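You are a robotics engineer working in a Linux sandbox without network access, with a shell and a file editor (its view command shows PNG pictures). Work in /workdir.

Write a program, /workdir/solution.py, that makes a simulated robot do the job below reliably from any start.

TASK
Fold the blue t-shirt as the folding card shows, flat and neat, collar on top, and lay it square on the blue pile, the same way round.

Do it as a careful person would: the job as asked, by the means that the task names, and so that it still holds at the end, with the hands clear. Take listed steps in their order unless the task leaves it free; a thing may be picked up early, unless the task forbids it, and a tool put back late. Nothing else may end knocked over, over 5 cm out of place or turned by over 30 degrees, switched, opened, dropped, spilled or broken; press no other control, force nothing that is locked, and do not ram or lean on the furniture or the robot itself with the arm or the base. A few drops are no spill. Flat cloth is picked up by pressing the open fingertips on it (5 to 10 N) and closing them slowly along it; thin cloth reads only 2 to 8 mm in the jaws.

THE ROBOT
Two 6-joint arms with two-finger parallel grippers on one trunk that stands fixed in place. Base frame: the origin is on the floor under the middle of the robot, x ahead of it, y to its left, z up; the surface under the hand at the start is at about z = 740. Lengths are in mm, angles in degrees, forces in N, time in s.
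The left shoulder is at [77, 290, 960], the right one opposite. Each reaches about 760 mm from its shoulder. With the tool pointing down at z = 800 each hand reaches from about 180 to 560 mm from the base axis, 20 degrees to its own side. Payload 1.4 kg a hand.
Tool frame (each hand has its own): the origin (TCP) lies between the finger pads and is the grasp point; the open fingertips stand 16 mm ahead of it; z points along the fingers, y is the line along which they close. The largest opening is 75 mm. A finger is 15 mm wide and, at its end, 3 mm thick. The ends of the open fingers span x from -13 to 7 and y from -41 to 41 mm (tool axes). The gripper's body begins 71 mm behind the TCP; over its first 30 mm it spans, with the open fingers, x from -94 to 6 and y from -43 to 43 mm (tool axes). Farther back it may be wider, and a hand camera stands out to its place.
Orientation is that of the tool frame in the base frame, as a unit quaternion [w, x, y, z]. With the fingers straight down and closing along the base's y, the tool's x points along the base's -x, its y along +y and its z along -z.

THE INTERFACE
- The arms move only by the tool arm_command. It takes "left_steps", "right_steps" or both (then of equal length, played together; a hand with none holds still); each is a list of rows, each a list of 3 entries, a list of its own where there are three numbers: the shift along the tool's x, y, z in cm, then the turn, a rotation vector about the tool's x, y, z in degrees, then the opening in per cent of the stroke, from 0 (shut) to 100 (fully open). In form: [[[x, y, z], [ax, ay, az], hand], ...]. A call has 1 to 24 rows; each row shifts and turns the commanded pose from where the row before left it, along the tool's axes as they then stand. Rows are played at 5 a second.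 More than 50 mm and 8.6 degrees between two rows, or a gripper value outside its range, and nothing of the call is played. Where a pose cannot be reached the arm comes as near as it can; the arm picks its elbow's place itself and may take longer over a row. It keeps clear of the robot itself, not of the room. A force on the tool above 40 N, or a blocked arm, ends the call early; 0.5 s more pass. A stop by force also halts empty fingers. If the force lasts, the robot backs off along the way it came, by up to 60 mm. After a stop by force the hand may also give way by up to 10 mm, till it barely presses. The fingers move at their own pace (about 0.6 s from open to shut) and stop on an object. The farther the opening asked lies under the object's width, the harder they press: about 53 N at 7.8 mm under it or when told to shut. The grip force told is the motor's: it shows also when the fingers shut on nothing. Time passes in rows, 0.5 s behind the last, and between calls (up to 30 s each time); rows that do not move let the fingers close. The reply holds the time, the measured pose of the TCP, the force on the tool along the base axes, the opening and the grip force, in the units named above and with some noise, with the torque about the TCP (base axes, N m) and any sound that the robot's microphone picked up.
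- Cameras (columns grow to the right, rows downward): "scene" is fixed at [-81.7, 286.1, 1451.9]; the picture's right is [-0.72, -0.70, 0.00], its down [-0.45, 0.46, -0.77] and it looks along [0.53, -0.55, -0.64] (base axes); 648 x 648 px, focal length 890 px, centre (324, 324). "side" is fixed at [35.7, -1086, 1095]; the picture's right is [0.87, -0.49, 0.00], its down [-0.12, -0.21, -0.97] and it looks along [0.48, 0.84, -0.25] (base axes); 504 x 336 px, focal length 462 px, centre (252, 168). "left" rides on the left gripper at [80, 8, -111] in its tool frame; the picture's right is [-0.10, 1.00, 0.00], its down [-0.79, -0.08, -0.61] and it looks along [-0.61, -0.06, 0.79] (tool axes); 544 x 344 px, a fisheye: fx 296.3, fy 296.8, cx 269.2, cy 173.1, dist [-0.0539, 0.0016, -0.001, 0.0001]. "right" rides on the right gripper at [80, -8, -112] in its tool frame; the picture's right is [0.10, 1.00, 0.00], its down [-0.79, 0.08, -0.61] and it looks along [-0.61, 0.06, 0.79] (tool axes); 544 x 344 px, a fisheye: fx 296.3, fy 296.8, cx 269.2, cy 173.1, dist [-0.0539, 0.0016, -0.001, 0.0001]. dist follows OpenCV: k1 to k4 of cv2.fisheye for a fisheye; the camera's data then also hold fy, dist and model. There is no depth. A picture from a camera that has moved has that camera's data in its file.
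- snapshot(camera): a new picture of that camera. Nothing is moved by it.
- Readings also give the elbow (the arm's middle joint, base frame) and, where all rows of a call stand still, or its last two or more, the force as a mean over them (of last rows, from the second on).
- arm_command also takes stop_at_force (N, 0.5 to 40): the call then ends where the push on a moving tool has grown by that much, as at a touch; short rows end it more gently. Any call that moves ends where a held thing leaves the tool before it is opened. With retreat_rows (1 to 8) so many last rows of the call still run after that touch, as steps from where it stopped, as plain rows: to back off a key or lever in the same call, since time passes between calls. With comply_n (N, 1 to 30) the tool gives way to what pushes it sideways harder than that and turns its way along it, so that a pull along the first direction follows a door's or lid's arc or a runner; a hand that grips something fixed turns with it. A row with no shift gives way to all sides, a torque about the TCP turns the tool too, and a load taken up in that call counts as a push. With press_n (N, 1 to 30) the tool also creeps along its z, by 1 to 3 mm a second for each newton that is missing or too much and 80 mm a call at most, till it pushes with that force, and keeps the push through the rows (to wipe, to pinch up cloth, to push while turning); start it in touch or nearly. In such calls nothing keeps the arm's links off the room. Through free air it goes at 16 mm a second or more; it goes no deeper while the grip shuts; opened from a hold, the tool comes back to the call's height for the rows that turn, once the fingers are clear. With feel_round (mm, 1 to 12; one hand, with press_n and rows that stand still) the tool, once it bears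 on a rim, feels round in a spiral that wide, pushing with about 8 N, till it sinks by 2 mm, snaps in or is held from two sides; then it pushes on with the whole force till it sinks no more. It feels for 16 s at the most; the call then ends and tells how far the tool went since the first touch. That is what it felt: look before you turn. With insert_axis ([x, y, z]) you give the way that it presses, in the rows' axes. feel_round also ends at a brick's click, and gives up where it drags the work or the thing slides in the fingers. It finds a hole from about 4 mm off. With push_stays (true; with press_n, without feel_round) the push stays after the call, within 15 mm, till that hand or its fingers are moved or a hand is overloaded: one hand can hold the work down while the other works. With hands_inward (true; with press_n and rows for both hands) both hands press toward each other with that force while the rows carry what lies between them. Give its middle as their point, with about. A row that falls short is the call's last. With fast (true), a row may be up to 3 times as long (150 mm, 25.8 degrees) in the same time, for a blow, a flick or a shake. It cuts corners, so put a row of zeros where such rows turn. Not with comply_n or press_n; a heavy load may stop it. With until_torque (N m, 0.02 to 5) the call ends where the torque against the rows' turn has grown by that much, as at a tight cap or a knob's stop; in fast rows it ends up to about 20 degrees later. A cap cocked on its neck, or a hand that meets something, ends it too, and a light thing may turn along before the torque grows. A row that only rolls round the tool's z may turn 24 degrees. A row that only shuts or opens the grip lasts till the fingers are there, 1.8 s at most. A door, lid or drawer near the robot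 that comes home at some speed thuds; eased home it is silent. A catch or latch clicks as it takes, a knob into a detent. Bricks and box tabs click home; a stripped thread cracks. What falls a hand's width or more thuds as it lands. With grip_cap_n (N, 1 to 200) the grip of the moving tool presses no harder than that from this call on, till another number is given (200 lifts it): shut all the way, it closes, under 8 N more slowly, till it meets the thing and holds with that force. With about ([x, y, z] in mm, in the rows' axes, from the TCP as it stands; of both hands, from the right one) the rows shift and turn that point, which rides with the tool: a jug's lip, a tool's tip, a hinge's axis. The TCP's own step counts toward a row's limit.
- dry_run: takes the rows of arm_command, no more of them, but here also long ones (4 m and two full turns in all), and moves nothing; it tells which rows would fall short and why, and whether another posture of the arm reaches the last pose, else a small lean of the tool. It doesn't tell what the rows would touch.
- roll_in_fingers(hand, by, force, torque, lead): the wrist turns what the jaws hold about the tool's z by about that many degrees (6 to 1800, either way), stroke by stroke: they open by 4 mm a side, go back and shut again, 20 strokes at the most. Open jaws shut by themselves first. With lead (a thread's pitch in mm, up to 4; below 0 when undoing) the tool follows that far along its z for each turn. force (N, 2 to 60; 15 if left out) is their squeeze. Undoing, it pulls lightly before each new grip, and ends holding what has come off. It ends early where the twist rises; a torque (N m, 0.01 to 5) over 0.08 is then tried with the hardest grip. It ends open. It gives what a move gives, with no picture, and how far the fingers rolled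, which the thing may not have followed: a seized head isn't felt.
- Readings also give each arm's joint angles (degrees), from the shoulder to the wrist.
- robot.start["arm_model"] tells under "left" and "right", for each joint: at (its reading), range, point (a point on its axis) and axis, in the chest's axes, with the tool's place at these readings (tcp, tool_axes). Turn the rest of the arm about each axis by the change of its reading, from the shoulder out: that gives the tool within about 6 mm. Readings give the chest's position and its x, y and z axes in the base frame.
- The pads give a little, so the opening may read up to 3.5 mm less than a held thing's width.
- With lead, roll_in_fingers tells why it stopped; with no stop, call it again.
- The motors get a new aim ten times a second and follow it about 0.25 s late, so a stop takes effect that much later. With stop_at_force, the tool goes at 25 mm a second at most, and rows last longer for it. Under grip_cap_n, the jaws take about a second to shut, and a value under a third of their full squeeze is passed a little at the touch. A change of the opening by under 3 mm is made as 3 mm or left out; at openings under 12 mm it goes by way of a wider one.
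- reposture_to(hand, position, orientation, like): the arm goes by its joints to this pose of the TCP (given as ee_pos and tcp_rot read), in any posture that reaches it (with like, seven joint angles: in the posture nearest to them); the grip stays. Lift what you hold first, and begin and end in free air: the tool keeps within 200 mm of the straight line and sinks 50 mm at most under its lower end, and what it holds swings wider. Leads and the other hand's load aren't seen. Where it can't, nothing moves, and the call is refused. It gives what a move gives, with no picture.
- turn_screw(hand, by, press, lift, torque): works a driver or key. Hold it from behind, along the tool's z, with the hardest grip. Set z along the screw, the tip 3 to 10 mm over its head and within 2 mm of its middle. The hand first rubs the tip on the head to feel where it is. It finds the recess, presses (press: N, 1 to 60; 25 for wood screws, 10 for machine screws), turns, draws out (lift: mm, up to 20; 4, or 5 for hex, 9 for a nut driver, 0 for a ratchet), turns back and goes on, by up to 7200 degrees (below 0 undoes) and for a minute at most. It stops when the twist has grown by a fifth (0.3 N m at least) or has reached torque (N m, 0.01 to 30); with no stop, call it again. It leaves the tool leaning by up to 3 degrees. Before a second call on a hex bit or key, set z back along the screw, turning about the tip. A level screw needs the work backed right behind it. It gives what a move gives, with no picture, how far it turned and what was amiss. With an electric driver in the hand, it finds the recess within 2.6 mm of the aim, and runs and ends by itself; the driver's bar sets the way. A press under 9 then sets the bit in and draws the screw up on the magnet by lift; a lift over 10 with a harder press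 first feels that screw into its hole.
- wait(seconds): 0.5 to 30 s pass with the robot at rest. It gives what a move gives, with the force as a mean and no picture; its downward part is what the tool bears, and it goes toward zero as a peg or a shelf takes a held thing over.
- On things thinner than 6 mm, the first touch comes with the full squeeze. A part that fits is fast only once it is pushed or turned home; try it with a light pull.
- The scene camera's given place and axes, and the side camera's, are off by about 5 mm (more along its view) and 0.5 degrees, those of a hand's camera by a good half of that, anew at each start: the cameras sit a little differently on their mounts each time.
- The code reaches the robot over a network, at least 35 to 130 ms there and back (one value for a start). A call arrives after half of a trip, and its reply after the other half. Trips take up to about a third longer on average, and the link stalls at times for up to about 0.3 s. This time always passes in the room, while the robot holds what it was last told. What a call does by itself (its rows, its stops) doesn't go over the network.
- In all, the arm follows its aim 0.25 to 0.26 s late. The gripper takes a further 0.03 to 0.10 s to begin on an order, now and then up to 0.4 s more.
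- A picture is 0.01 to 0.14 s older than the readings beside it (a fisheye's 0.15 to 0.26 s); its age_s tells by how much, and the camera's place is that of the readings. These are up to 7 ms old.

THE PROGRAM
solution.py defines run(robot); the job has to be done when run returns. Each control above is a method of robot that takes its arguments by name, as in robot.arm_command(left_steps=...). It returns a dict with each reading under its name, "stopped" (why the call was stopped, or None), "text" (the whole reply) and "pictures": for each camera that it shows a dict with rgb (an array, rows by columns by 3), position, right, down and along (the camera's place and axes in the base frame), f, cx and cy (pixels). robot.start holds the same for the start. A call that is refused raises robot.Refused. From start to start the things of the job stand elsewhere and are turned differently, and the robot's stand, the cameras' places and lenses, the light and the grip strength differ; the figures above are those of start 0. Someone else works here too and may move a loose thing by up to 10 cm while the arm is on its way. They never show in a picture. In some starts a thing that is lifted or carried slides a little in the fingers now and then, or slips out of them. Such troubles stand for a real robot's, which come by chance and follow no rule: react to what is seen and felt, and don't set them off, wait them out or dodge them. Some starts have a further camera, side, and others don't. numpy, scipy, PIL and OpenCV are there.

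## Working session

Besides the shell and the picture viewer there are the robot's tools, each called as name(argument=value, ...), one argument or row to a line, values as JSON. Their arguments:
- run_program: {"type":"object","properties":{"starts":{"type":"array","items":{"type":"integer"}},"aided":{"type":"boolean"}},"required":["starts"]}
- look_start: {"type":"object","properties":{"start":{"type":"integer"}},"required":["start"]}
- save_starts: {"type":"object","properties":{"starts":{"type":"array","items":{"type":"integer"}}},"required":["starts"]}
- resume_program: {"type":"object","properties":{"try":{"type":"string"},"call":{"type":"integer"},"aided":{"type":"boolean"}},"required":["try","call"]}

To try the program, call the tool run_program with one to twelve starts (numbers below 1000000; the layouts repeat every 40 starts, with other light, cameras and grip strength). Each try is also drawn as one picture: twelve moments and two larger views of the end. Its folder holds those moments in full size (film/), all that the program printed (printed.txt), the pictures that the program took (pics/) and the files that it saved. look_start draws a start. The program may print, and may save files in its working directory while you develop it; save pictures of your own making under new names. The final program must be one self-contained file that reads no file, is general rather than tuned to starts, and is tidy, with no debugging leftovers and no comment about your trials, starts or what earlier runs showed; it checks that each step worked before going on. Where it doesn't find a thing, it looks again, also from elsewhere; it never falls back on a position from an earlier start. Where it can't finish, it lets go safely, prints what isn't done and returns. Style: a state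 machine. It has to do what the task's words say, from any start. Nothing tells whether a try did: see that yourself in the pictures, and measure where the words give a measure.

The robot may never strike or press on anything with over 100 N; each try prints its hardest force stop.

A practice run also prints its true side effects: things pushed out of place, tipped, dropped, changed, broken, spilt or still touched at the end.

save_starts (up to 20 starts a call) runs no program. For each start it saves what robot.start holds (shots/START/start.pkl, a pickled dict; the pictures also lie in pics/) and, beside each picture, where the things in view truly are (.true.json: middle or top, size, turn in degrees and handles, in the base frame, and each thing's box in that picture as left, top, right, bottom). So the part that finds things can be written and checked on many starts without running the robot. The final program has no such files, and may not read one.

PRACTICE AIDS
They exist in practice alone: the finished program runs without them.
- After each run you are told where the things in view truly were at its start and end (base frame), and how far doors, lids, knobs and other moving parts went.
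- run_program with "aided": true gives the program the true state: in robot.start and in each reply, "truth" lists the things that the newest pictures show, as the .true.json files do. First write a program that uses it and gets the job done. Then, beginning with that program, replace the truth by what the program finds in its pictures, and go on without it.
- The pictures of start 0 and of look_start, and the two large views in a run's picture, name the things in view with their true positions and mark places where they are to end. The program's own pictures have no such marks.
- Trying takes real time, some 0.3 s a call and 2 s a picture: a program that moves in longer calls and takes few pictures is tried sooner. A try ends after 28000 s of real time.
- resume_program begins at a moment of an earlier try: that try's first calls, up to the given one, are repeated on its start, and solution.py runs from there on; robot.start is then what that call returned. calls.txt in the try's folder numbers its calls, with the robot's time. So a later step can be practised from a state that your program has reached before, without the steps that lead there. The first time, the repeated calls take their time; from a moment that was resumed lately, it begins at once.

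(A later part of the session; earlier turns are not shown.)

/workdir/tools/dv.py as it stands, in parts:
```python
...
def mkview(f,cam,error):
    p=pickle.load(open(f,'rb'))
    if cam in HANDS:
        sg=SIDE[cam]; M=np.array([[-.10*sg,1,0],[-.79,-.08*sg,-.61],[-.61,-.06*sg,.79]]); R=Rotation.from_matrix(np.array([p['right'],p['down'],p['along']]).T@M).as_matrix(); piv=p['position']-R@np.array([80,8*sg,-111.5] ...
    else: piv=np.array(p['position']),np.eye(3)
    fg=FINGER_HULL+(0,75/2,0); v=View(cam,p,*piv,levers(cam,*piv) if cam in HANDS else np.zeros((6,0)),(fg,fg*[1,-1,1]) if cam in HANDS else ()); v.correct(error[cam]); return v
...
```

run_program(
  starts=[201593,369601,122021,672978,168634,395219,240501,315990,591210,285184,17274,488007],
)

```text
start 201593: the program ran to its end; ended at 248 s after 131 calls; force stops 0; side effects: none; picture: runs/048_start201593/film.png
truly, at the start (base frame, mm): blue t-shirt middle [432.0, 162.0, 742.0], its own corners (two of the hem, then the upper outer ends) [[239.0, -48.0, 742.0], [172.0, 279.0, 742.0], [494.0, 432.0, 743.0], [595.0, -62.0, 743.0]], the middle of its top edge [631.0, 203.0, 742.0], 100% lying open; folded blue t-shirt middle [310.0, -328.0, 792.0], turned -84.0 degrees; folded blue t-shirt middle [323.0, -323.0, 771.0], turned -83.0 degrees; folded blue t-shirt middle [316.0, -320.0, 750.0], turned -85.0 degrees
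truly, at the end (base frame, mm): blue t-shirt middle [291.0, -330.0, 820.0], its own corners (two of the hem, then the upper outer ends) [[374.0, -262.0, 813.0], [344.0, -362.0, 810.0], [329.0, -280.0, 825.0], [347.0, -377.0, 822.0]], the middle of its top edge [410.0, -319.0, 804.0], 27% lying open; folded blue t-shirt middle [310.0, -328.0, 792.0], turned -84.0 degrees; folded blue t-shirt middle [323.0, -323.0, 771.0], turned -83.0 degrees; folded blue t-shirt middle [316.0, -320.0, 750.0], turned -85.0 degrees; folding card middle [630.0, -425.0, 873.0], turned -74.0 degrees
The shirt is folded and on the pile.

start 369601: the program ran to its end; ended at 213 s after 122 calls; force stops 0; side effects: none; picture: runs/048_start369601/film.png
truly, at the start (base frame, mm): blue t-shirt middle [561.0, 158.0, 742.0], its own corners (two of the hem, then the upper outer ends) [[331.0, -10.0, 742.0], [328.0, 322.0, 742.0], [674.0, 411.0, 743.0], [678.0, -93.0, 743.0]], the middle of its top edge [764.0, 160.0, 742.0], 100% lying open; folded blue t-shirt middle [428.0, -342.0, 792.0], turned -94.0 degrees; folded blue t-shirt middle [438.0, -346.0, 771.0], turned -92.0 degrees; folded blue t-shirt middle [432.0, -342.0, 750.0], turned -95.0 degrees
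truly, at the end (base frame, mm): blue t-shirt middle [409.0, -339.0, 817.0], its own corners (two of the hem, then the upper outer ends) [[494.0, -287.0, 808.0], [498.0, -391.0, 810.0], [456.0, -284.0, 825.0], [455.0, -399.0, 834.0]], the middle of its top edge [514.0, -350.0, 804.0], 25% lying open; folded blue t-shirt middle [428.0, -342.0, 792.0], turned -94.0 degrees; folded blue t-shirt middle [438.0, -346.0, 771.0], turned -92.0 degrees; folded blue t-shirt middle [432.0, -342.0, 750.0], turned -95.0 degrees
The shirt is folded and on the pile.

start 122021: the program ran to its end; ended at 283 s after 159 calls; force stops 0; side effects: none; picture: runs/048_start122021/film.png
truly, at the start (base frame, mm): blue t-shirt middle [515.0, 16.0, 742.0], its own corners (two of the hem, then the upper outer ends) [[301.0, -172.0, 742.0], [268.0, 159.0, 742.0], [604.0, 279.0, 743.0], [654.0, -223.0, 743.0]], the middle of its top edge [717.0, 36.0, 742.0], 100% lying open; folded blue t-shirt middle [439.0, -420.0, 792.0], turned -76.0 degrees; folded blue t-shirt middle [451.0, -416.0, 771.0], turned -74.0 degrees; folded blue t-shirt middle [444.0, -411.0, 750.0], turned -77.0 degrees
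truly, at the end (base frame, mm): blue t-shirt middle [420.0, -423.0, 815.0], its own corners (two of the hem, then the upper outer ends) [[473.0, -338.0, 804.0], [521.0, -461.0, 812.0], [473.0, -392.0, 807.0], [469.0, -433.0, 811.0]], the middle of its top edge [534.0, -398.0, 804.0], 29% lying open; folded blue t-shirt middle [439.0, -420.0, 792.0], turned -75.0 degrees; folded blue t-shirt middle [451.0, -416.0, 771.0], turned -74.0 degrees; folded blue t-shirt middle [444.0, -411.0, 750.0], turned -77.0 degrees
The shirt is folded and on the pile.

start 672978: the program ran to its end; ended at 215 s after 123 calls; force stops 0; side effects: none; picture: runs/048_start672978/film.png
truly, at the start (base frame, mm): blue t-shirt middle [494.0, -14.0, 742.0], its own corners (two of the hem, then the upper outer ends) [[250.0, -162.0, 742.0], [276.0, 170.0, 742.0], [628.0, 229.0, 743.0], [589.0, -274.0, 743.0]], the middle of its top edge [696.0, -29.0, 742.0], 100% lying open; folded blue t-shirt middle [362.0, -390.0, 792.0], turned -86.0 degrees; folded blue t-shirt middle [375.0, -388.0, 771.0], turned -85.0 degrees; folded blue t-shirt middle [369.0, -385.0, 750.0], turned -88.0 degrees
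truly, at the end (base frame, mm): blue t-shirt middle [344.0, -384.0, 817.0], its own corners (two of the hem, then the upper outer ends) [[403.0, -320.0, 808.0], [429.0, -390.0, 809.0], [403.0, -344.0, 809.0], [406.0, -423.0, 819.0]], the middle of its top edge [460.0, -390.0, 804.0], 28% lying open; folded blue t-shirt middle [362.0, -390.0, 792.0], turned -86.0 degrees; folded blue t-shirt middle [375.0, -388.0, 771.0], turned -85.0 degrees; folded blue t-shirt middle [369.0, -385.0, 750.0], turned -88.0 degrees
The shirt is folded and on the pile.

start 168634: the program ran to its end; ended at 248 s after 139 calls; force stops 0; side effects: none; picture: runs/048_start168634/film.png
truly, at the start (base frame, mm): blue t-shirt middle [436.0, 66.0, 742.0], its own corners (two of the hem, then the upper outer ends) [[203.0, -99.0, 742.0], [206.0, 234.0, 742.0], [553.0, 317.0, 743.0], [549.0, -188.0, 743.0]], the middle of its top edge [639.0, 64.0, 742.0], 100% lying open; folded blue t-shirt middle [301.0, -439.0, 792.0], turned -93.0 degrees; folded blue t-shirt middle [311.0, -443.0, 771.0], turned -92.0 degrees; folded blue t-shirt middle [305.0, -439.0, 750.0], turned -94.0 degrees
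truly, at the end (base frame, mm): blue t-shirt middle [295.0, -438.0, 817.0], its own corners (two of the hem, then the upper outer ends) [[369.0, -384.0, 808.0], [383.0, -477.0, 804.0], [370.0, -412.0, 810.0], [340.0, -482.0, 825.0]], the middle of its top edge [405.0, -431.0, 804.0], 26% lying open; folded blue t-shirt middle [301.0, -439.0, 792.0], turned -93.0 degrees; folded blue t-shirt middle [311.0, -443.0, 771.0], turned -92.0 degrees; folded blue t-shirt middle [305.0, -439.0, 750.0], turned -94.0 degrees; folding card middle [652.0, -481.0, 873.0], turned -79.0 degrees
The shirt is folded and on the pile.

start 395219: the program ran to its end; ended at 265 s after 153 calls; force stops 0; side effects: none; picture: runs/048_start395219/film.png
truly, at the start (base frame, mm): blue t-shirt middle [466.0, 70.0, 742.0], its own corners (two of the hem, then the upper outer ends) [[241.0, -105.0, 742.0], [228.0, 228.0, 742.0], [571.0, 327.0, 743.0], [589.0, -177.0, 743.0]], the middle of its top edge [669.0, 78.0, 742.0], 100% lying open; folded blue t-shirt middle [371.0, -415.0, 792.0], turned -73.0 degrees; folded blue t-shirt middle [382.0, -413.0, 771.0], turned -72.0 degrees; folded blue t-shirt middle [375.0, -408.0, 750.0], turned -74.0 degrees
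truly, at the end (base frame, mm): blue t-shirt middle [357.0, -421.0, 815.0], its own corners (two of the hem, then the upper outer ends) [[411.0, -312.0, 804.0], [468.0, -487.0, 808.0], [437.0, -395.0, 808.0], [408.0, -436.0, 813.0]], the middle of its top edge [456.0, -378.0, 804.0], 28% lying open; folded blue t-shirt middle [371.0, -414.0, 792.0], turned -73.0 degrees; folded blue t-shirt middle [382.0, -413.0, 771.0], turned -72.0 degrees; folded blue t-shirt middle [375.0, -408.0, 750.0], turned -74.0 degrees; folding card middle [667.0, -413.0, 873.0], turned -90.0 degrees
The shirt is folded and on the pile.

start 240501: the program ran to its end; ended at 221 s after 120 calls; force stops 0; side effects: none; picture: runs/048_start240501/film.png
truly, at the start (base frame, mm): blue t-shirt middle [515.0, 16.0, 742.0], its own corners (two of the hem, then the upper outer ends) [[301.0, -172.0, 742.0], [268.0, 159.0, 742.0], [604.0, 279.0, 743.0], [654.0, -223.0, 743.0]], the middle of its top edge [717.0, 36.0, 742.0], 100% lying open; folded blue t-shirt middle [439.0, -420.0, 792.0], turned -76.0 degrees; folded blue t-shirt middle [451.0, -416.0, 771.0], turned -74.0 degrees; folded blue t-shirt middle [444.0, -411.0, 750.0], turned -77.0 degrees
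truly, at the end (base frame, mm): blue t-shirt middle [422.0, -424.0, 817.0], its own corners (two of the hem, then the upper outer ends) [[472.0, -341.0, 810.0], [531.0, -446.0, 819.0], [468.0, -378.0, 819.0], [475.0, -457.0, 830.0]], the middle of its top edge [531.0, -423.0, 810.0], 27% lying open; folded blue t-shirt middle [439.0, -420.0, 792.0], turned -76.0 degrees; folded blue t-shirt middle [451.0, -416.0, 771.0], turned -74.0 degrees; folded blue t-shirt middle [444.0, -411.0, 750.0], turned -77.0 degrees
The shirt is folded and on the pile.

start 315990: the program ran to its end; ended at 251 s after 135 calls; force stops 0; side effects: none; picture: runs/048_start315990/film.png
truly, at the start (base frame, mm): blue t-shirt middle [417.0, 86.0, 742.0], its own corners (two of the hem, then the upper outer ends) [[208.0, -108.0, 742.0], [167.0, 222.0, 742.0], [500.0, 350.0, 743.0], [562.0, -151.0, 743.0]], the middle of its top edge [618.0, 111.0, 742.0], 100% lying open; folded blue t-shirt middle [387.0, -392.0, 792.0], turned -88.0 degrees; folded blue t-shirt middle [400.0, -391.0, 771.0], turned -87.0 degrees; folded blue t-shirt middle [393.0, -388.0, 750.0], turned -89.0 degrees
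truly, at the end (base frame, mm): blue t-shirt middle [365.0, -393.0, 817.0], its own corners (two of the hem, then the upper outer ends) [[434.0, -304.0, 809.0], [459.0, -418.0, 810.0], [411.0, -345.0, 820.0], [414.0, -449.0, 832.0]], the middle of its top edge [473.0, -397.0, 804.0], 26% lying open; folded blue t-shirt middle [387.0, -392.0, 792.0], turned -88.0 degrees; folded blue t-shirt middle [400.0, -391.0, 771.0], turned -87.0 degrees; folded blue t-shirt middle [393.0, -388.0, 750.0], turned -89.0 degrees; folding card middle [693.0, -449.0, 873.0], turned -92.0 degrees
The shirt is folded and on the pile.

start 591210: the program ran to its end; ended at 261 s after 142 calls; force stops 0; side effects: none; picture: runs/048_start591210/film.png
truly, at the start (base frame, mm): blue t-shirt middle [427.0, -73.0, 742.0], its own corners (two of the hem, then the upper outer ends) [[230.0, -279.0, 742.0], [169.0, 48.0, 742.0], [493.0, 196.0, 743.0], [586.0, -300.0, 743.0]], the middle of its top edge [626.0, -36.0, 742.0], 100% lying open; folded blue t-shirt middle [341.0, -436.0, 792.0], turned -83.0 degrees; folded blue t-shirt middle [354.0, -431.0, 771.0], turned -82.0 degrees; folded blue t-shirt middle [347.0, -428.0, 750.0], turned -84.0 degrees; folding card middle [622.0, -564.0, 873.0], turned -87.0 degrees
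truly, at the end (base frame, mm): blue t-shirt middle [323.0, -440.0, 816.0], its own corners (two of the hem, then the upper outer ends) [[379.0, -362.0, 804.0], [390.0, -485.0, 812.0], [373.0, -377.0, 813.0], [383.0, -491.0, 828.0]], the middle of its top edge [442.0, -435.0, 804.0], 27% lying open; folded blue t-shirt middle [341.0, -436.0, 792.0], turned -83.0 degrees; folded blue t-shirt middle [354.0, -431.0, 771.0], turned -82.0 degrees; folded blue t-shirt middle [347.0, -428.0, 750.0], turned -84.0 degrees; grey tote middle [596.0, 550.0, 777.0], turned 0.0 degrees; folding card middle [622.0, -564.0, 873.0], turned -87.0 degrees
The shirt is folded and on the pile.

start 285184: the program ran to its end; ended at 225 s after 120 calls; force stops 0; side effects: none; picture: runs/048_start285184/film.png
truly, at the start (base frame, mm): blue t-shirt middle [433.0, 17.0, 742.0], its own corners (two of the hem, then the upper outer ends) [[215.0, -166.0, 742.0], [190.0, 166.0, 742.0], [528.0, 278.0, 743.0], [567.0, -226.0, 743.0]], the middle of its top edge [635.0, 33.0, 742.0], 100% lying open; folded blue t-shirt middle [335.0, -365.0, 792.0], turned -71.0 degrees; folded blue t-shirt middle [346.0, -364.0, 771.0], turned -70.0 degrees; folded blue t-shirt middle [338.0, -359.0, 750.0], turned -72.0 degrees
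truly, at the end (base frame, mm): blue t-shirt middle [318.0, -372.0, 817.0], its own corners (two of the hem, then the upper outer ends) [[378.0, -297.0, 807.0], [412.0, -383.0, 816.0], [357.0, -308.0, 822.0], [375.0, -396.0, 825.0]], the middle of its top edge [422.0, -338.0, 804.0], 26% lying open; folded blue t-shirt middle [335.0, -365.0, 792.0], turned -71.0 degrees; folded blue t-shirt middle [346.0, -364.0, 771.0], turned -70.0 degrees; folded blue t-shirt middle [338.0, -359.0, 750.0], turned -72.0 degrees; folding card middle [708.0, -466.0, 873.0], turned -94.0 degrees
The shirt is folded and on the pile.

start 17274: the program ran to its end; ended at 243 s after 137 calls; force stops 0; side effects: none; picture: runs/048_start17274/film.png
truly, at the start (base frame, mm): blue t-shirt middle [436.0, 66.0, 742.0], its own corners (two of the hem, then the upper outer ends) [[203.0, -99.0, 742.0], [206.0, 234.0, 742.0], [553.0, 317.0, 743.0], [549.0, -187.0, 743.0]], the middle of its top edge [639.0, 64.0, 742.0], 100% lying open; folded blue t-shirt middle [301.0, -439.0, 792.0], turned -93.0 degrees; folded blue t-shirt middle [311.0, -443.0, 771.0], turned -92.0 degrees; folded blue t-shirt middle [305.0, -439.0, 750.0], turned -94.0 degrees
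truly, at the end (base frame, mm): blue t-shirt middle [285.0, -439.0, 818.0], its own corners (two of the hem, then the upper outer ends) [[363.0, -392.0, 810.0], [378.0, -467.0, 806.0], [319.0, -385.0, 812.0], [348.0, -503.0, 821.0]], the middle of its top edge [394.0, -441.0, 804.0], 23% lying open; folded blue t-shirt middle [301.0, -439.0, 792.0], turned -93.0 degrees; folded blue t-shirt middle [311.0, -443.0, 771.0], turned -92.0 degrees; folded blue t-shirt middle [305.0, -439.0, 750.0], turned -94.0 degrees; folding card middle [652.0, -481.0, 873.0], turned -79.0 degrees
The shirt is folded and on the pile.

start 488007: the program ran to its end; ended at 202 s after 108 calls; force stops 0; side effects: none; picture: runs/048_start488007/film.png
truly, at the start (base frame, mm): blue t-shirt middle [447.0, 48.0, 742.0], its own corners (two of the hem, then the upper outer ends) [[206.0, -104.0, 742.0], [226.0, 228.0, 742.0], [576.0, 294.0, 743.0], [547.0, -210.0, 743.0]], the middle of its top edge [650.0, 37.0, 742.0], 100% lying open; folded blue t-shirt middle [323.0, -371.0, 792.0], turned -87.0 degrees; folded blue t-shirt middle [336.0, -370.0, 771.0], turned -86.0 degrees; folded blue t-shirt middle [330.0, -367.0, 750.0], turned -89.0 degrees
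truly, at the end (base frame, mm): blue t-shirt middle [312.0, -371.0, 815.0], its own corners (two of the hem, then the upper outer ends) [[386.0, -293.0, 804.0], [400.0, -411.0, 824.0], [356.0, -326.0, 807.0], [366.0, -425.0, 830.0]], the middle of its top edge [426.0, -374.0, 804.0], 29% lying open; folded blue t-shirt middle [323.0, -371.0, 792.0], turned -87.0 degrees; folded blue t-shirt middle [336.0, -370.0, 771.0], turned -86.0 degrees; folded blue t-shirt middle [330.0, -367.0, 750.0], turned -89.0 degrees
The shirt is folded and on the pile.
```

```bash
cd /workdir; head -3 v/t041.txt; cat > v/t048.txt <<'EOF'
201593 310 -328 -84 410 -319 804
369601 428 -342 -94 514 -350 804
122021 439 -420 -75 534 -398 804
672978 362 -390 -86 460 -390 804
168634 301 -439 -93 405 -431 804
395219 371 -414 -73 456 -378 804
240501 439 -420 -76 531 -423 810
315990 387 -392 -88 473 -397 804
591210 341 -436 -83 442 -435 804
285184 335 -365 -71 422 -338 804
17274 301 -439 -93 394 -441 804
488007 323 -371 -87 426 -374 804
EOF
cat tools/plain.py | cut -c1-220; python3 tools/plain.py 048 v/t048.txt v/p048.png
```

```text
1001 428 -342 -94 520 -355 804
1003 378 -363 -109 478 -398 804
1004 352 -346 -79 455 -333 804
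# plain.py RUN truthfile out : measure unaided tries.  truth lines: start  pile x y yaw  neck x y z  (as told after the run)
import sys,json; sys.path.insert(0,'/workdir/tools'); from dv import *
run,tf,out=sys.argv[1:4]; K=1.25
def load(f,error):
    cam=f.split('_')[-1][:-4]; p=json.load(open(f[:-3]+'json')); p['rgb']=cv2.imread(f)[:,:,::-1].copy()
    for k in('position','right','down','along'): p[k]=np.array(p[k],float)
    pickle.dump(p,open('/tmp/_p.pkl','wb')); return mkview('/tmp/_p.pkl',cam,error)
ims=[]
for line in open(tf):
    if not line.strip() or line[0]=='#': continue
    s,px_,py_,yaw,nx,ny,nz=line.split(); P=Frame((float(px_),float(py_)),float(yaw)+90,802); neck=np.array([nx,ny,nz],float)
    fs=sorted(glob.glob(f'/workdir/runs/{run}_start{s}/pics/*.png'))
    err={**{h:np.array(USUAL_HAND_ERROR,float) for h in HANDS},'scene':np.zeros(6)}
    first=[f for f in fs if not os.path.basename(f).startswith('000')][:5]
    vs=[load(f,err) for f in first]; sh=TopMap(vs[:3]).search(shirt_outline(),range(-44,45,4),np.ones(MAP_CELLS.shape[:2],bool))[0]
    for use,g in((vs[:3],(45,28,14,7)),(vs,(24,12,6))):
        x,e=fit_solid(use,lambda x:shirt_solid(sh.moved(*x)),(30,30,5),UNKNOWN_VIEW,g,trust=6); sh=sh.moved(*x)
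        for v in vs:
            if v.camera in e: v.correct(e[v.camera])
        for c in e: err[c]=err[c]+e[c]
    rs=[f for f in fs if f.endswith('right.png')]
    # the two views of the bare pile were taken from the same places as the last two: they give the pile's place in them
    last=[load(f,err) for f in rs[-2:]]; bare=None
    for i in range(len(rs)-4,0,-1):
        a=[json.load(open(f[:-3]+'json'))['position'] for f in rs[i:i+2]]; n=[int(os.path.basename(f)[:3]) for f in rs[i:i+3]]
        between_=[f for f in fs if f.endswith('left.png') and n[1]<int(os.path.basename(f)[:3])<n[2]]
        if between_ and n[1]-n[0]<=3 and all(abs(P.local(np.array(q))[1])<130 for q in a): bare=[load(f,err) for f in rs[i:i+2]]; break
    x=fit_solid(bare,lambda x:pile_solid(Frame(P.moved(*x).origin,P.moved(*x).angle)),(25,25,10),{'hand':(.01,)*6})[0]; Q=P.moved(*x)
    uu,vv=np.meshgrid(np.arange(145,-150,-1/K),np.arange(135,-135,-1/K),indexing='ij'); cells=Q.place(np.dstack([uu,vv])); acc=[]
    for v in last:
        px=v.pixels(np.dstack([cells,np.full(uu.shape,810.)])); im=cv2.remap(v.lens['rgb'][:,:,::-1].copy(),px[...,0],px[...,1],cv2.INTER_CUBIC).astype(np.float32)
        acc.append((np.clip(im*min(2.5,215/np.percentile(im.max(2),85)),0,255),v.sample(v.shown,cells,810.),Q.local(v.origin)[1]))
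    acc.sort(key=lambda t:-t[2]); useL=np.where(acc[0][1]&acc[1][1],vv>0,acc[0][1]); im=np.ascontiguousarray(np.where(useL[...,None],acc[0][0],acc[1][0]).astype(np.uint8))
    pix=lambda q:np.c_[(135-q[:,1])*K,(145-q[:,0])*K].round().astype(np.int32)
    for m,c in((0,(0,255,255)),(15,(0,0,255)),(-25,(0,200,0))): cv2.polylines(im,[pix(np.array([(-1,-1),(1,-1),(1,1),(-1,1)])*[114.5+m,94.5+m])],1,c)
    n=P.local(neck); cv2.drawMarker(im,tuple(map(int,pix(n[None])[0])),(0,0,255),cv2.MARKER_CROSS,7)
    last.sort(key=lambda v:-Q.local(v.origin)[1]); L,R=(Q.local(v.on_level(v.rim,810.)) for v in last); L,R=(q[(abs(q[:,0])<100)&(abs(q[:,1])<150)] for q in(L,R))
    N=np.vstack([Q.local(v.on_level(v.rim,810.)) for v in last]); N=N[(abs(N[:,1])<80)&(abs(N[:,0])<170)]
    print(s,'neck',n.round(),'outline: left %d right %d near %d far %d'%(np.percentile(L[:,1],99),np.percentile(R[:,1],1),np.percentile(N[:,0],2),np.percentile(N[:,0],99)),'view off',x.round())
    cv2.putText(im,s,(3,13),0,.5,(0,0,0),1); ims.append(im)
grid([ims[i:i+4] for i in range(0,len(ims),4)],out)
201593 neck [100.  -2.] outline: left 92 right -98 near -122 far 112 view off [-2. -3.  1.]
369601 neck [86. -2.] outline: left 88 right -92 near -125 far 105 view off [7. 8. 2.]
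122021 neck [97. -3.] outline: left 116 right -113 near -127 far 111 view off [15. -0. -0.]
672978 neck [98. -7.] outline: left 100 right -100 near -127 far 113 view off [1. 7. 2.]
168634 neck [103.  13.] outline: left 105 right -101 near -118 far 121 view off [-10. -11.   1.]
395219 neck [92. 10.] outline: left 118 right -126 near -122 far 116 view off [-5. -4.  2.]
240501 neck [ 89. -25.] outline: left 106 right -109 near -125 far 117 view off [11. -2.  1.]
315990 neck [86. -8.] outline: left 104 right -99 near -126 far 100 view off [-7. -5.  1.]
591210 neck [100. -11.] outline: left 105 right -103 near -124 far 111 view off [-0. -1.  2.]
285184 neck [91. -3.] outline: left 97 right -104 near -128 far 108 view off [-6.  1.  0.]
17274 neck [93.  3.] outline: left 97 right -93 near -113 far 110 view off [-15.  -7.   1.]
488007 neck [103.  -8.] outline: left 110 right -102 near -124 far 120 view off [-2. -5.  0.]
```

View /workdir/v/p048.png

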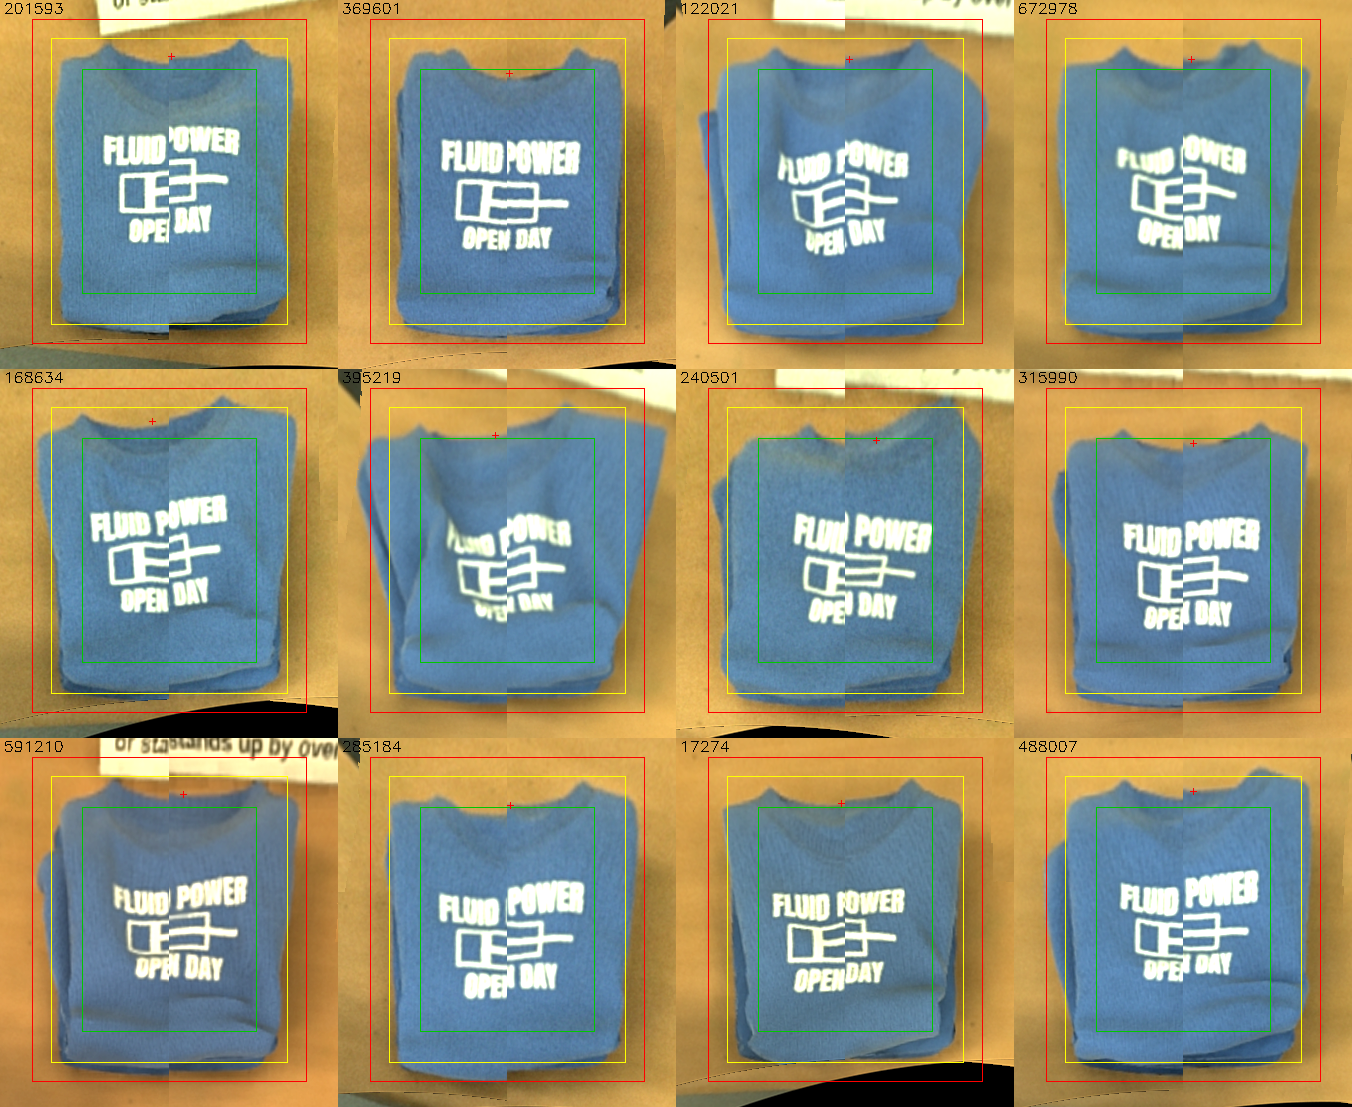

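```bash
cd /workdir; cat > tools/t68.py <<'EOF'
# t68.py RUN out start...: re-run the seeing steps of plain tries; rectified views of strip, bundle, and each look at the pile
import sys,json; sys.path.insert(0,'/workdir/tools'); from dv import *
run,out=sys.argv[1:3]
def load(f,error):
    cam=f.split('_')[-1][:-4]; p=json.load(open(f[:-3]+'json')); p['rgb']=cv2.imread(f)[:,:,::-1].copy()
    for k in('position','right','down','along'): p[k]=np.array(p[k],float)
    pickle.dump(p,open('/tmp/_p.pkl','wb')); return mkview('/tmp/_p.pkl',cam,error)
rows=[]
for s in sys.argv[3:]:
    fs=[f for f in sorted(glob.glob(f'/workdir/runs/{run}_start{s}/pics/*.png')) if not os.path.basename(f).startswith('000')]
    print(s,' '.join(os.path.basename(f)[:3].lstrip('0')+os.path.basename(f)[4] for f in fs))
EOF
python3 tools/t68.py 048 x 122021 395219 240501 488007 201593
```

```text
122021 2l 3r 4s 8l 9r 21l 22r 23s 27r 35l 37r 38s 42r 53l 54r 55s 59l 71l 72r 73s 77l 78r 90l 91r 92s 103l 104r 105s 116l 117r 118s 129l 130r 131s 132s 134r 136r 140l 141r 150r 157s 159r 161r 171s 173r 175r 185s 187r 189r
395219 2l 3r 4s 8l 9r 13r 24l 25r 26s 30l 42l 43r 44s 48l 49r 59l 60r 61s 65l 66r 78l 79r 80s 91l 92r 93s 104l 105r 106s 117l 118r 119s 120s 122r 124r 128l 129r 138s 139r 145s 147r 149r 160s 162r 164r 175s 177r 179r
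240501 2l 3r 4s 8l 9r 21l 22r 23s 27r 38l 39r 40s 44l 55l 56r 57s 61l 62r 74l 75r 76s 87l 88r 89s 100l 101r 102s 113l 114r 115s 116s 118r 120r 124l 125r 133s 134r 140s 142r 144r
488007 2l 3r 4s 8l 9r 13r 24l 25r 26s 30l 41l 42r 43s 47l 48r 60l 61r 62s 73l 74r 75s 86l 87r 88s 99l 100r 101s 102s 104r 106r 110l 111r 120r 126s 128r 130r
201593 2l 3r 4s 8l 9r 21l 22r 23s 27r 38l 39r 40s 44l 54l 55r 56s 68l 69r 70s 74l 75r 88l 89r 90s 101l 102r 103s 113l 114r 115s 125l 126r 127s 128s 130r 132r 135l 137r 145s 146r 151s 153r 155r
```

```bash
cd /workdir; ls; cat tools/plain.py; cat tools/t68.py; cat v/t048.txt
```

```text
__pycache__
pics
prog
prog_019
prog_022
prog_024
prog_025
prog_033
prog_036
prog_039
prog_040
prog_041
prog_048
runs
shots
solution.py
src
start0
tools
v
var
# plain.py RUN truthfile out : measure unaided tries.  truth lines: start  pile x y yaw  neck x y z  (as told after the run)
import sys,json; sys.path.insert(0,'/workdir/tools'); from dv import *
run,tf,out=sys.argv[1:4]; K=1.25
def load(f,error):
    cam=f.split('_')[-1][:-4]; p=json.load(open(f[:-3]+'json')); p['rgb']=cv2.imread(f)[:,:,::-1].copy()
    for k in('position','right','down','along'): p[k]=np.array(p[k],float)
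    pickle.dump(p,open('/tmp/_p.pkl','wb')); return mkview('/tmp/_p.pkl',cam,error)
ims=[]
for line in open(tf):
    if not line.strip() or line[0]=='#': continue
    s,px_,py_,yaw,nx,ny,nz=line.split(); P=Frame((float(px_),float(py_)),float(yaw)+90,802); neck=np.array([nx,ny,nz],float)
    fs=sorted(glob.glob(f'/workdir/runs/{run}_start{s}/pics/*.png'))
    err={**{h:np.array(USUAL_HAND_ERROR,float) for h in HANDS},'scene':np.zeros(6)}
    first=[f for f in fs if not os.path.basename(f).startswith('000')][:5]
    vs=[load(f,err) for f in first]; sh=TopMap(vs[:3]).search(shirt_outline(),range(-44,45,4),np.ones(MAP_CELLS.shape[:2],bool))[0]
    for use,g in((vs[:3],(45,28,14,7)),(vs,(24,12,6))):
        x,e=fit_solid(use,lambda x:shirt_solid(sh.moved(*x)),(30,30,5),UNKNOWN_VIEW,g,trust=6); sh=sh.moved(*x)
        for v in vs:
            if v.camera in e: v.correct(e[v.camera])
        for c in e: err[c]=err[c]+e[c]
    rs=[f for f in fs if f.endswith('right.png')]
    # the two views of the bare pile were taken from the same places as the last two: they give the pile's place in them
    last=[load(f,err) for f in rs[-2:]]; bare=None
    for i in range(len(rs)-4,0,-1):
        a=[json.load(open(f[:-3]+'json'))['position'] for f in rs[i:i+2]]; n=[int(os.path.basename(f)[:3]) for f in rs[i:i+3]]
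        between_=[f for f in fs if f.endswith('left.png') and n[1]<int(os.path.basename(f)[:3])<n[2]]
        if between_ and n[1]-n[0]<=3 and all(abs(P.local(np.array(q))[1])<130 for q in a): bare=[load(f,err) for f in rs[i:i+2]]; break
    x=fit_solid(bare,lambda x:pile_solid(Frame(P.moved(*x).origin,P.moved(*x).angle)),(25,25,10),{'hand':(.01,)*6})[0]; Q=P.moved(*x)
    uu,vv=np.meshgrid(np.arange(145,-150,-1/K),np.arange(135,-135,-1/K),indexing='ij'); cells=Q.place(np.dstack([uu,vv])); acc=[]
    for v in last:
        px=v.pixels(np.dstack([cells,np.full(uu.shape,810.)])); im=cv2.remap(v.lens['rgb'][:,:,::-1].copy(),px[...,0],px[...,1],cv2.INTER_CUBIC).astype(np.float32)
        acc.append((np.clip(im*min(2.5,215/np.percentile(im.max(2),85)),0,255),v.sample(v.shown,cells,810.),Q.local(v.origin)[1]))
    acc.sort(key=lambda t:-t[2]); useL=np.where(acc[0][1]&acc[1][1],vv>0,acc[0][1]); im=np.ascontiguousarray(np.where(useL[...,None],acc[0][0],acc[1][0]).astype(np.uint8))
    pix=lambda q:np.c_[(135-q[:,1])*K,(145-q[:,0])*K].round().astype(np.int32)
    for m,c in((0,(0,255,255)),(15,(0,0,255)),(-25,(0,200,0))): cv2.polylines(im,[pix(np.array([(-1,-1),(1,-1),(1,1),(-1,1)])*[114.5+m,94.5+m])],1,c)
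    n=P.local(neck); cv2.drawMarker(im,tuple(map(int,pix(n[None])[0])),(0,0,255),cv2.MARKER_CROSS,7)
    last.sort(key=lambda v:-Q.local(v.origin)[1]); L,R=(Q.local(v.on_level(v.rim,810.)) for v in last); L,R=(q[(abs(q[:,0])<100)&(abs(q[:,1])<150)] for q in(L,R))
    N=np.vstack([Q.local(v.on_level(v.rim,810.)) for v in last]); N=N[(abs(N[:,1])<80)&(abs(N[:,0])<170)]
    print(s,'neck',n.round(),'outline: left %d right %d near %d far %d'%(np.percentile(L[:,1],99),np.percentile(R[:,1],1),np.percentile(N[:,0],2),np.percentile(N[:,0],99)),'view off',x.round())
    cv2.putText(im,s,(3,13),0,.5,(0,0,0),1); ims.append(im)
grid([ims[i:i+4] for i in range(0,len(ims),4)],out)
# t68.py RUN out start...: re-run the seeing steps of plain tries; rectified views of strip, bundle, and each look at the pile
import sys,json; sys.path.insert(0,'/workdir/tools'); from dv import *
run,out=sys.argv[1:3]
def load(f,error):
    cam=f.split('_')[-1][:-4]; p=json.load(open(f[:-3]+'json')); p['rgb']=cv2.imread(f)[:,:,::-1].copy()
    for k in('position','right','down','along'): p[k]=np.array(p[k],float)
    pickle.dump(p,open('/tmp/_p.pkl','wb')); return mkview('/tmp/_p.pkl',cam,error)
rows=[]
for s in sys.argv[3:]:
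    fs=[f for f in sorted(glob.glob(f'/workdir/runs/{run}_start{s}/pics/*.png')) if not os.path.basename(f).startswith('000')]
    print(s,' '.join(os.path.basename(f)[:3].lstrip('0')+os.path.basename(f)[4] for f in fs))
201593 310 -328 -84 410 -319 804
369601 428 -342 -94 514 -350 804
122021 439 -420 -75 534 -398 804
672978 362 -390 -86 460 -390 804
168634 301 -439 -93 405 -431 804
395219 371 -414 -73 456 -378 804
240501 439 -420 -76 531 -423 810
315990 387 -392 -88 473 -397 804
591210 341 -436 -83 442 -435 804
285184 335 -365 -71 422 -338 804
17274 301 -439 -93 394 -441 804
488007 323 -371 -87 426 -374 804
```

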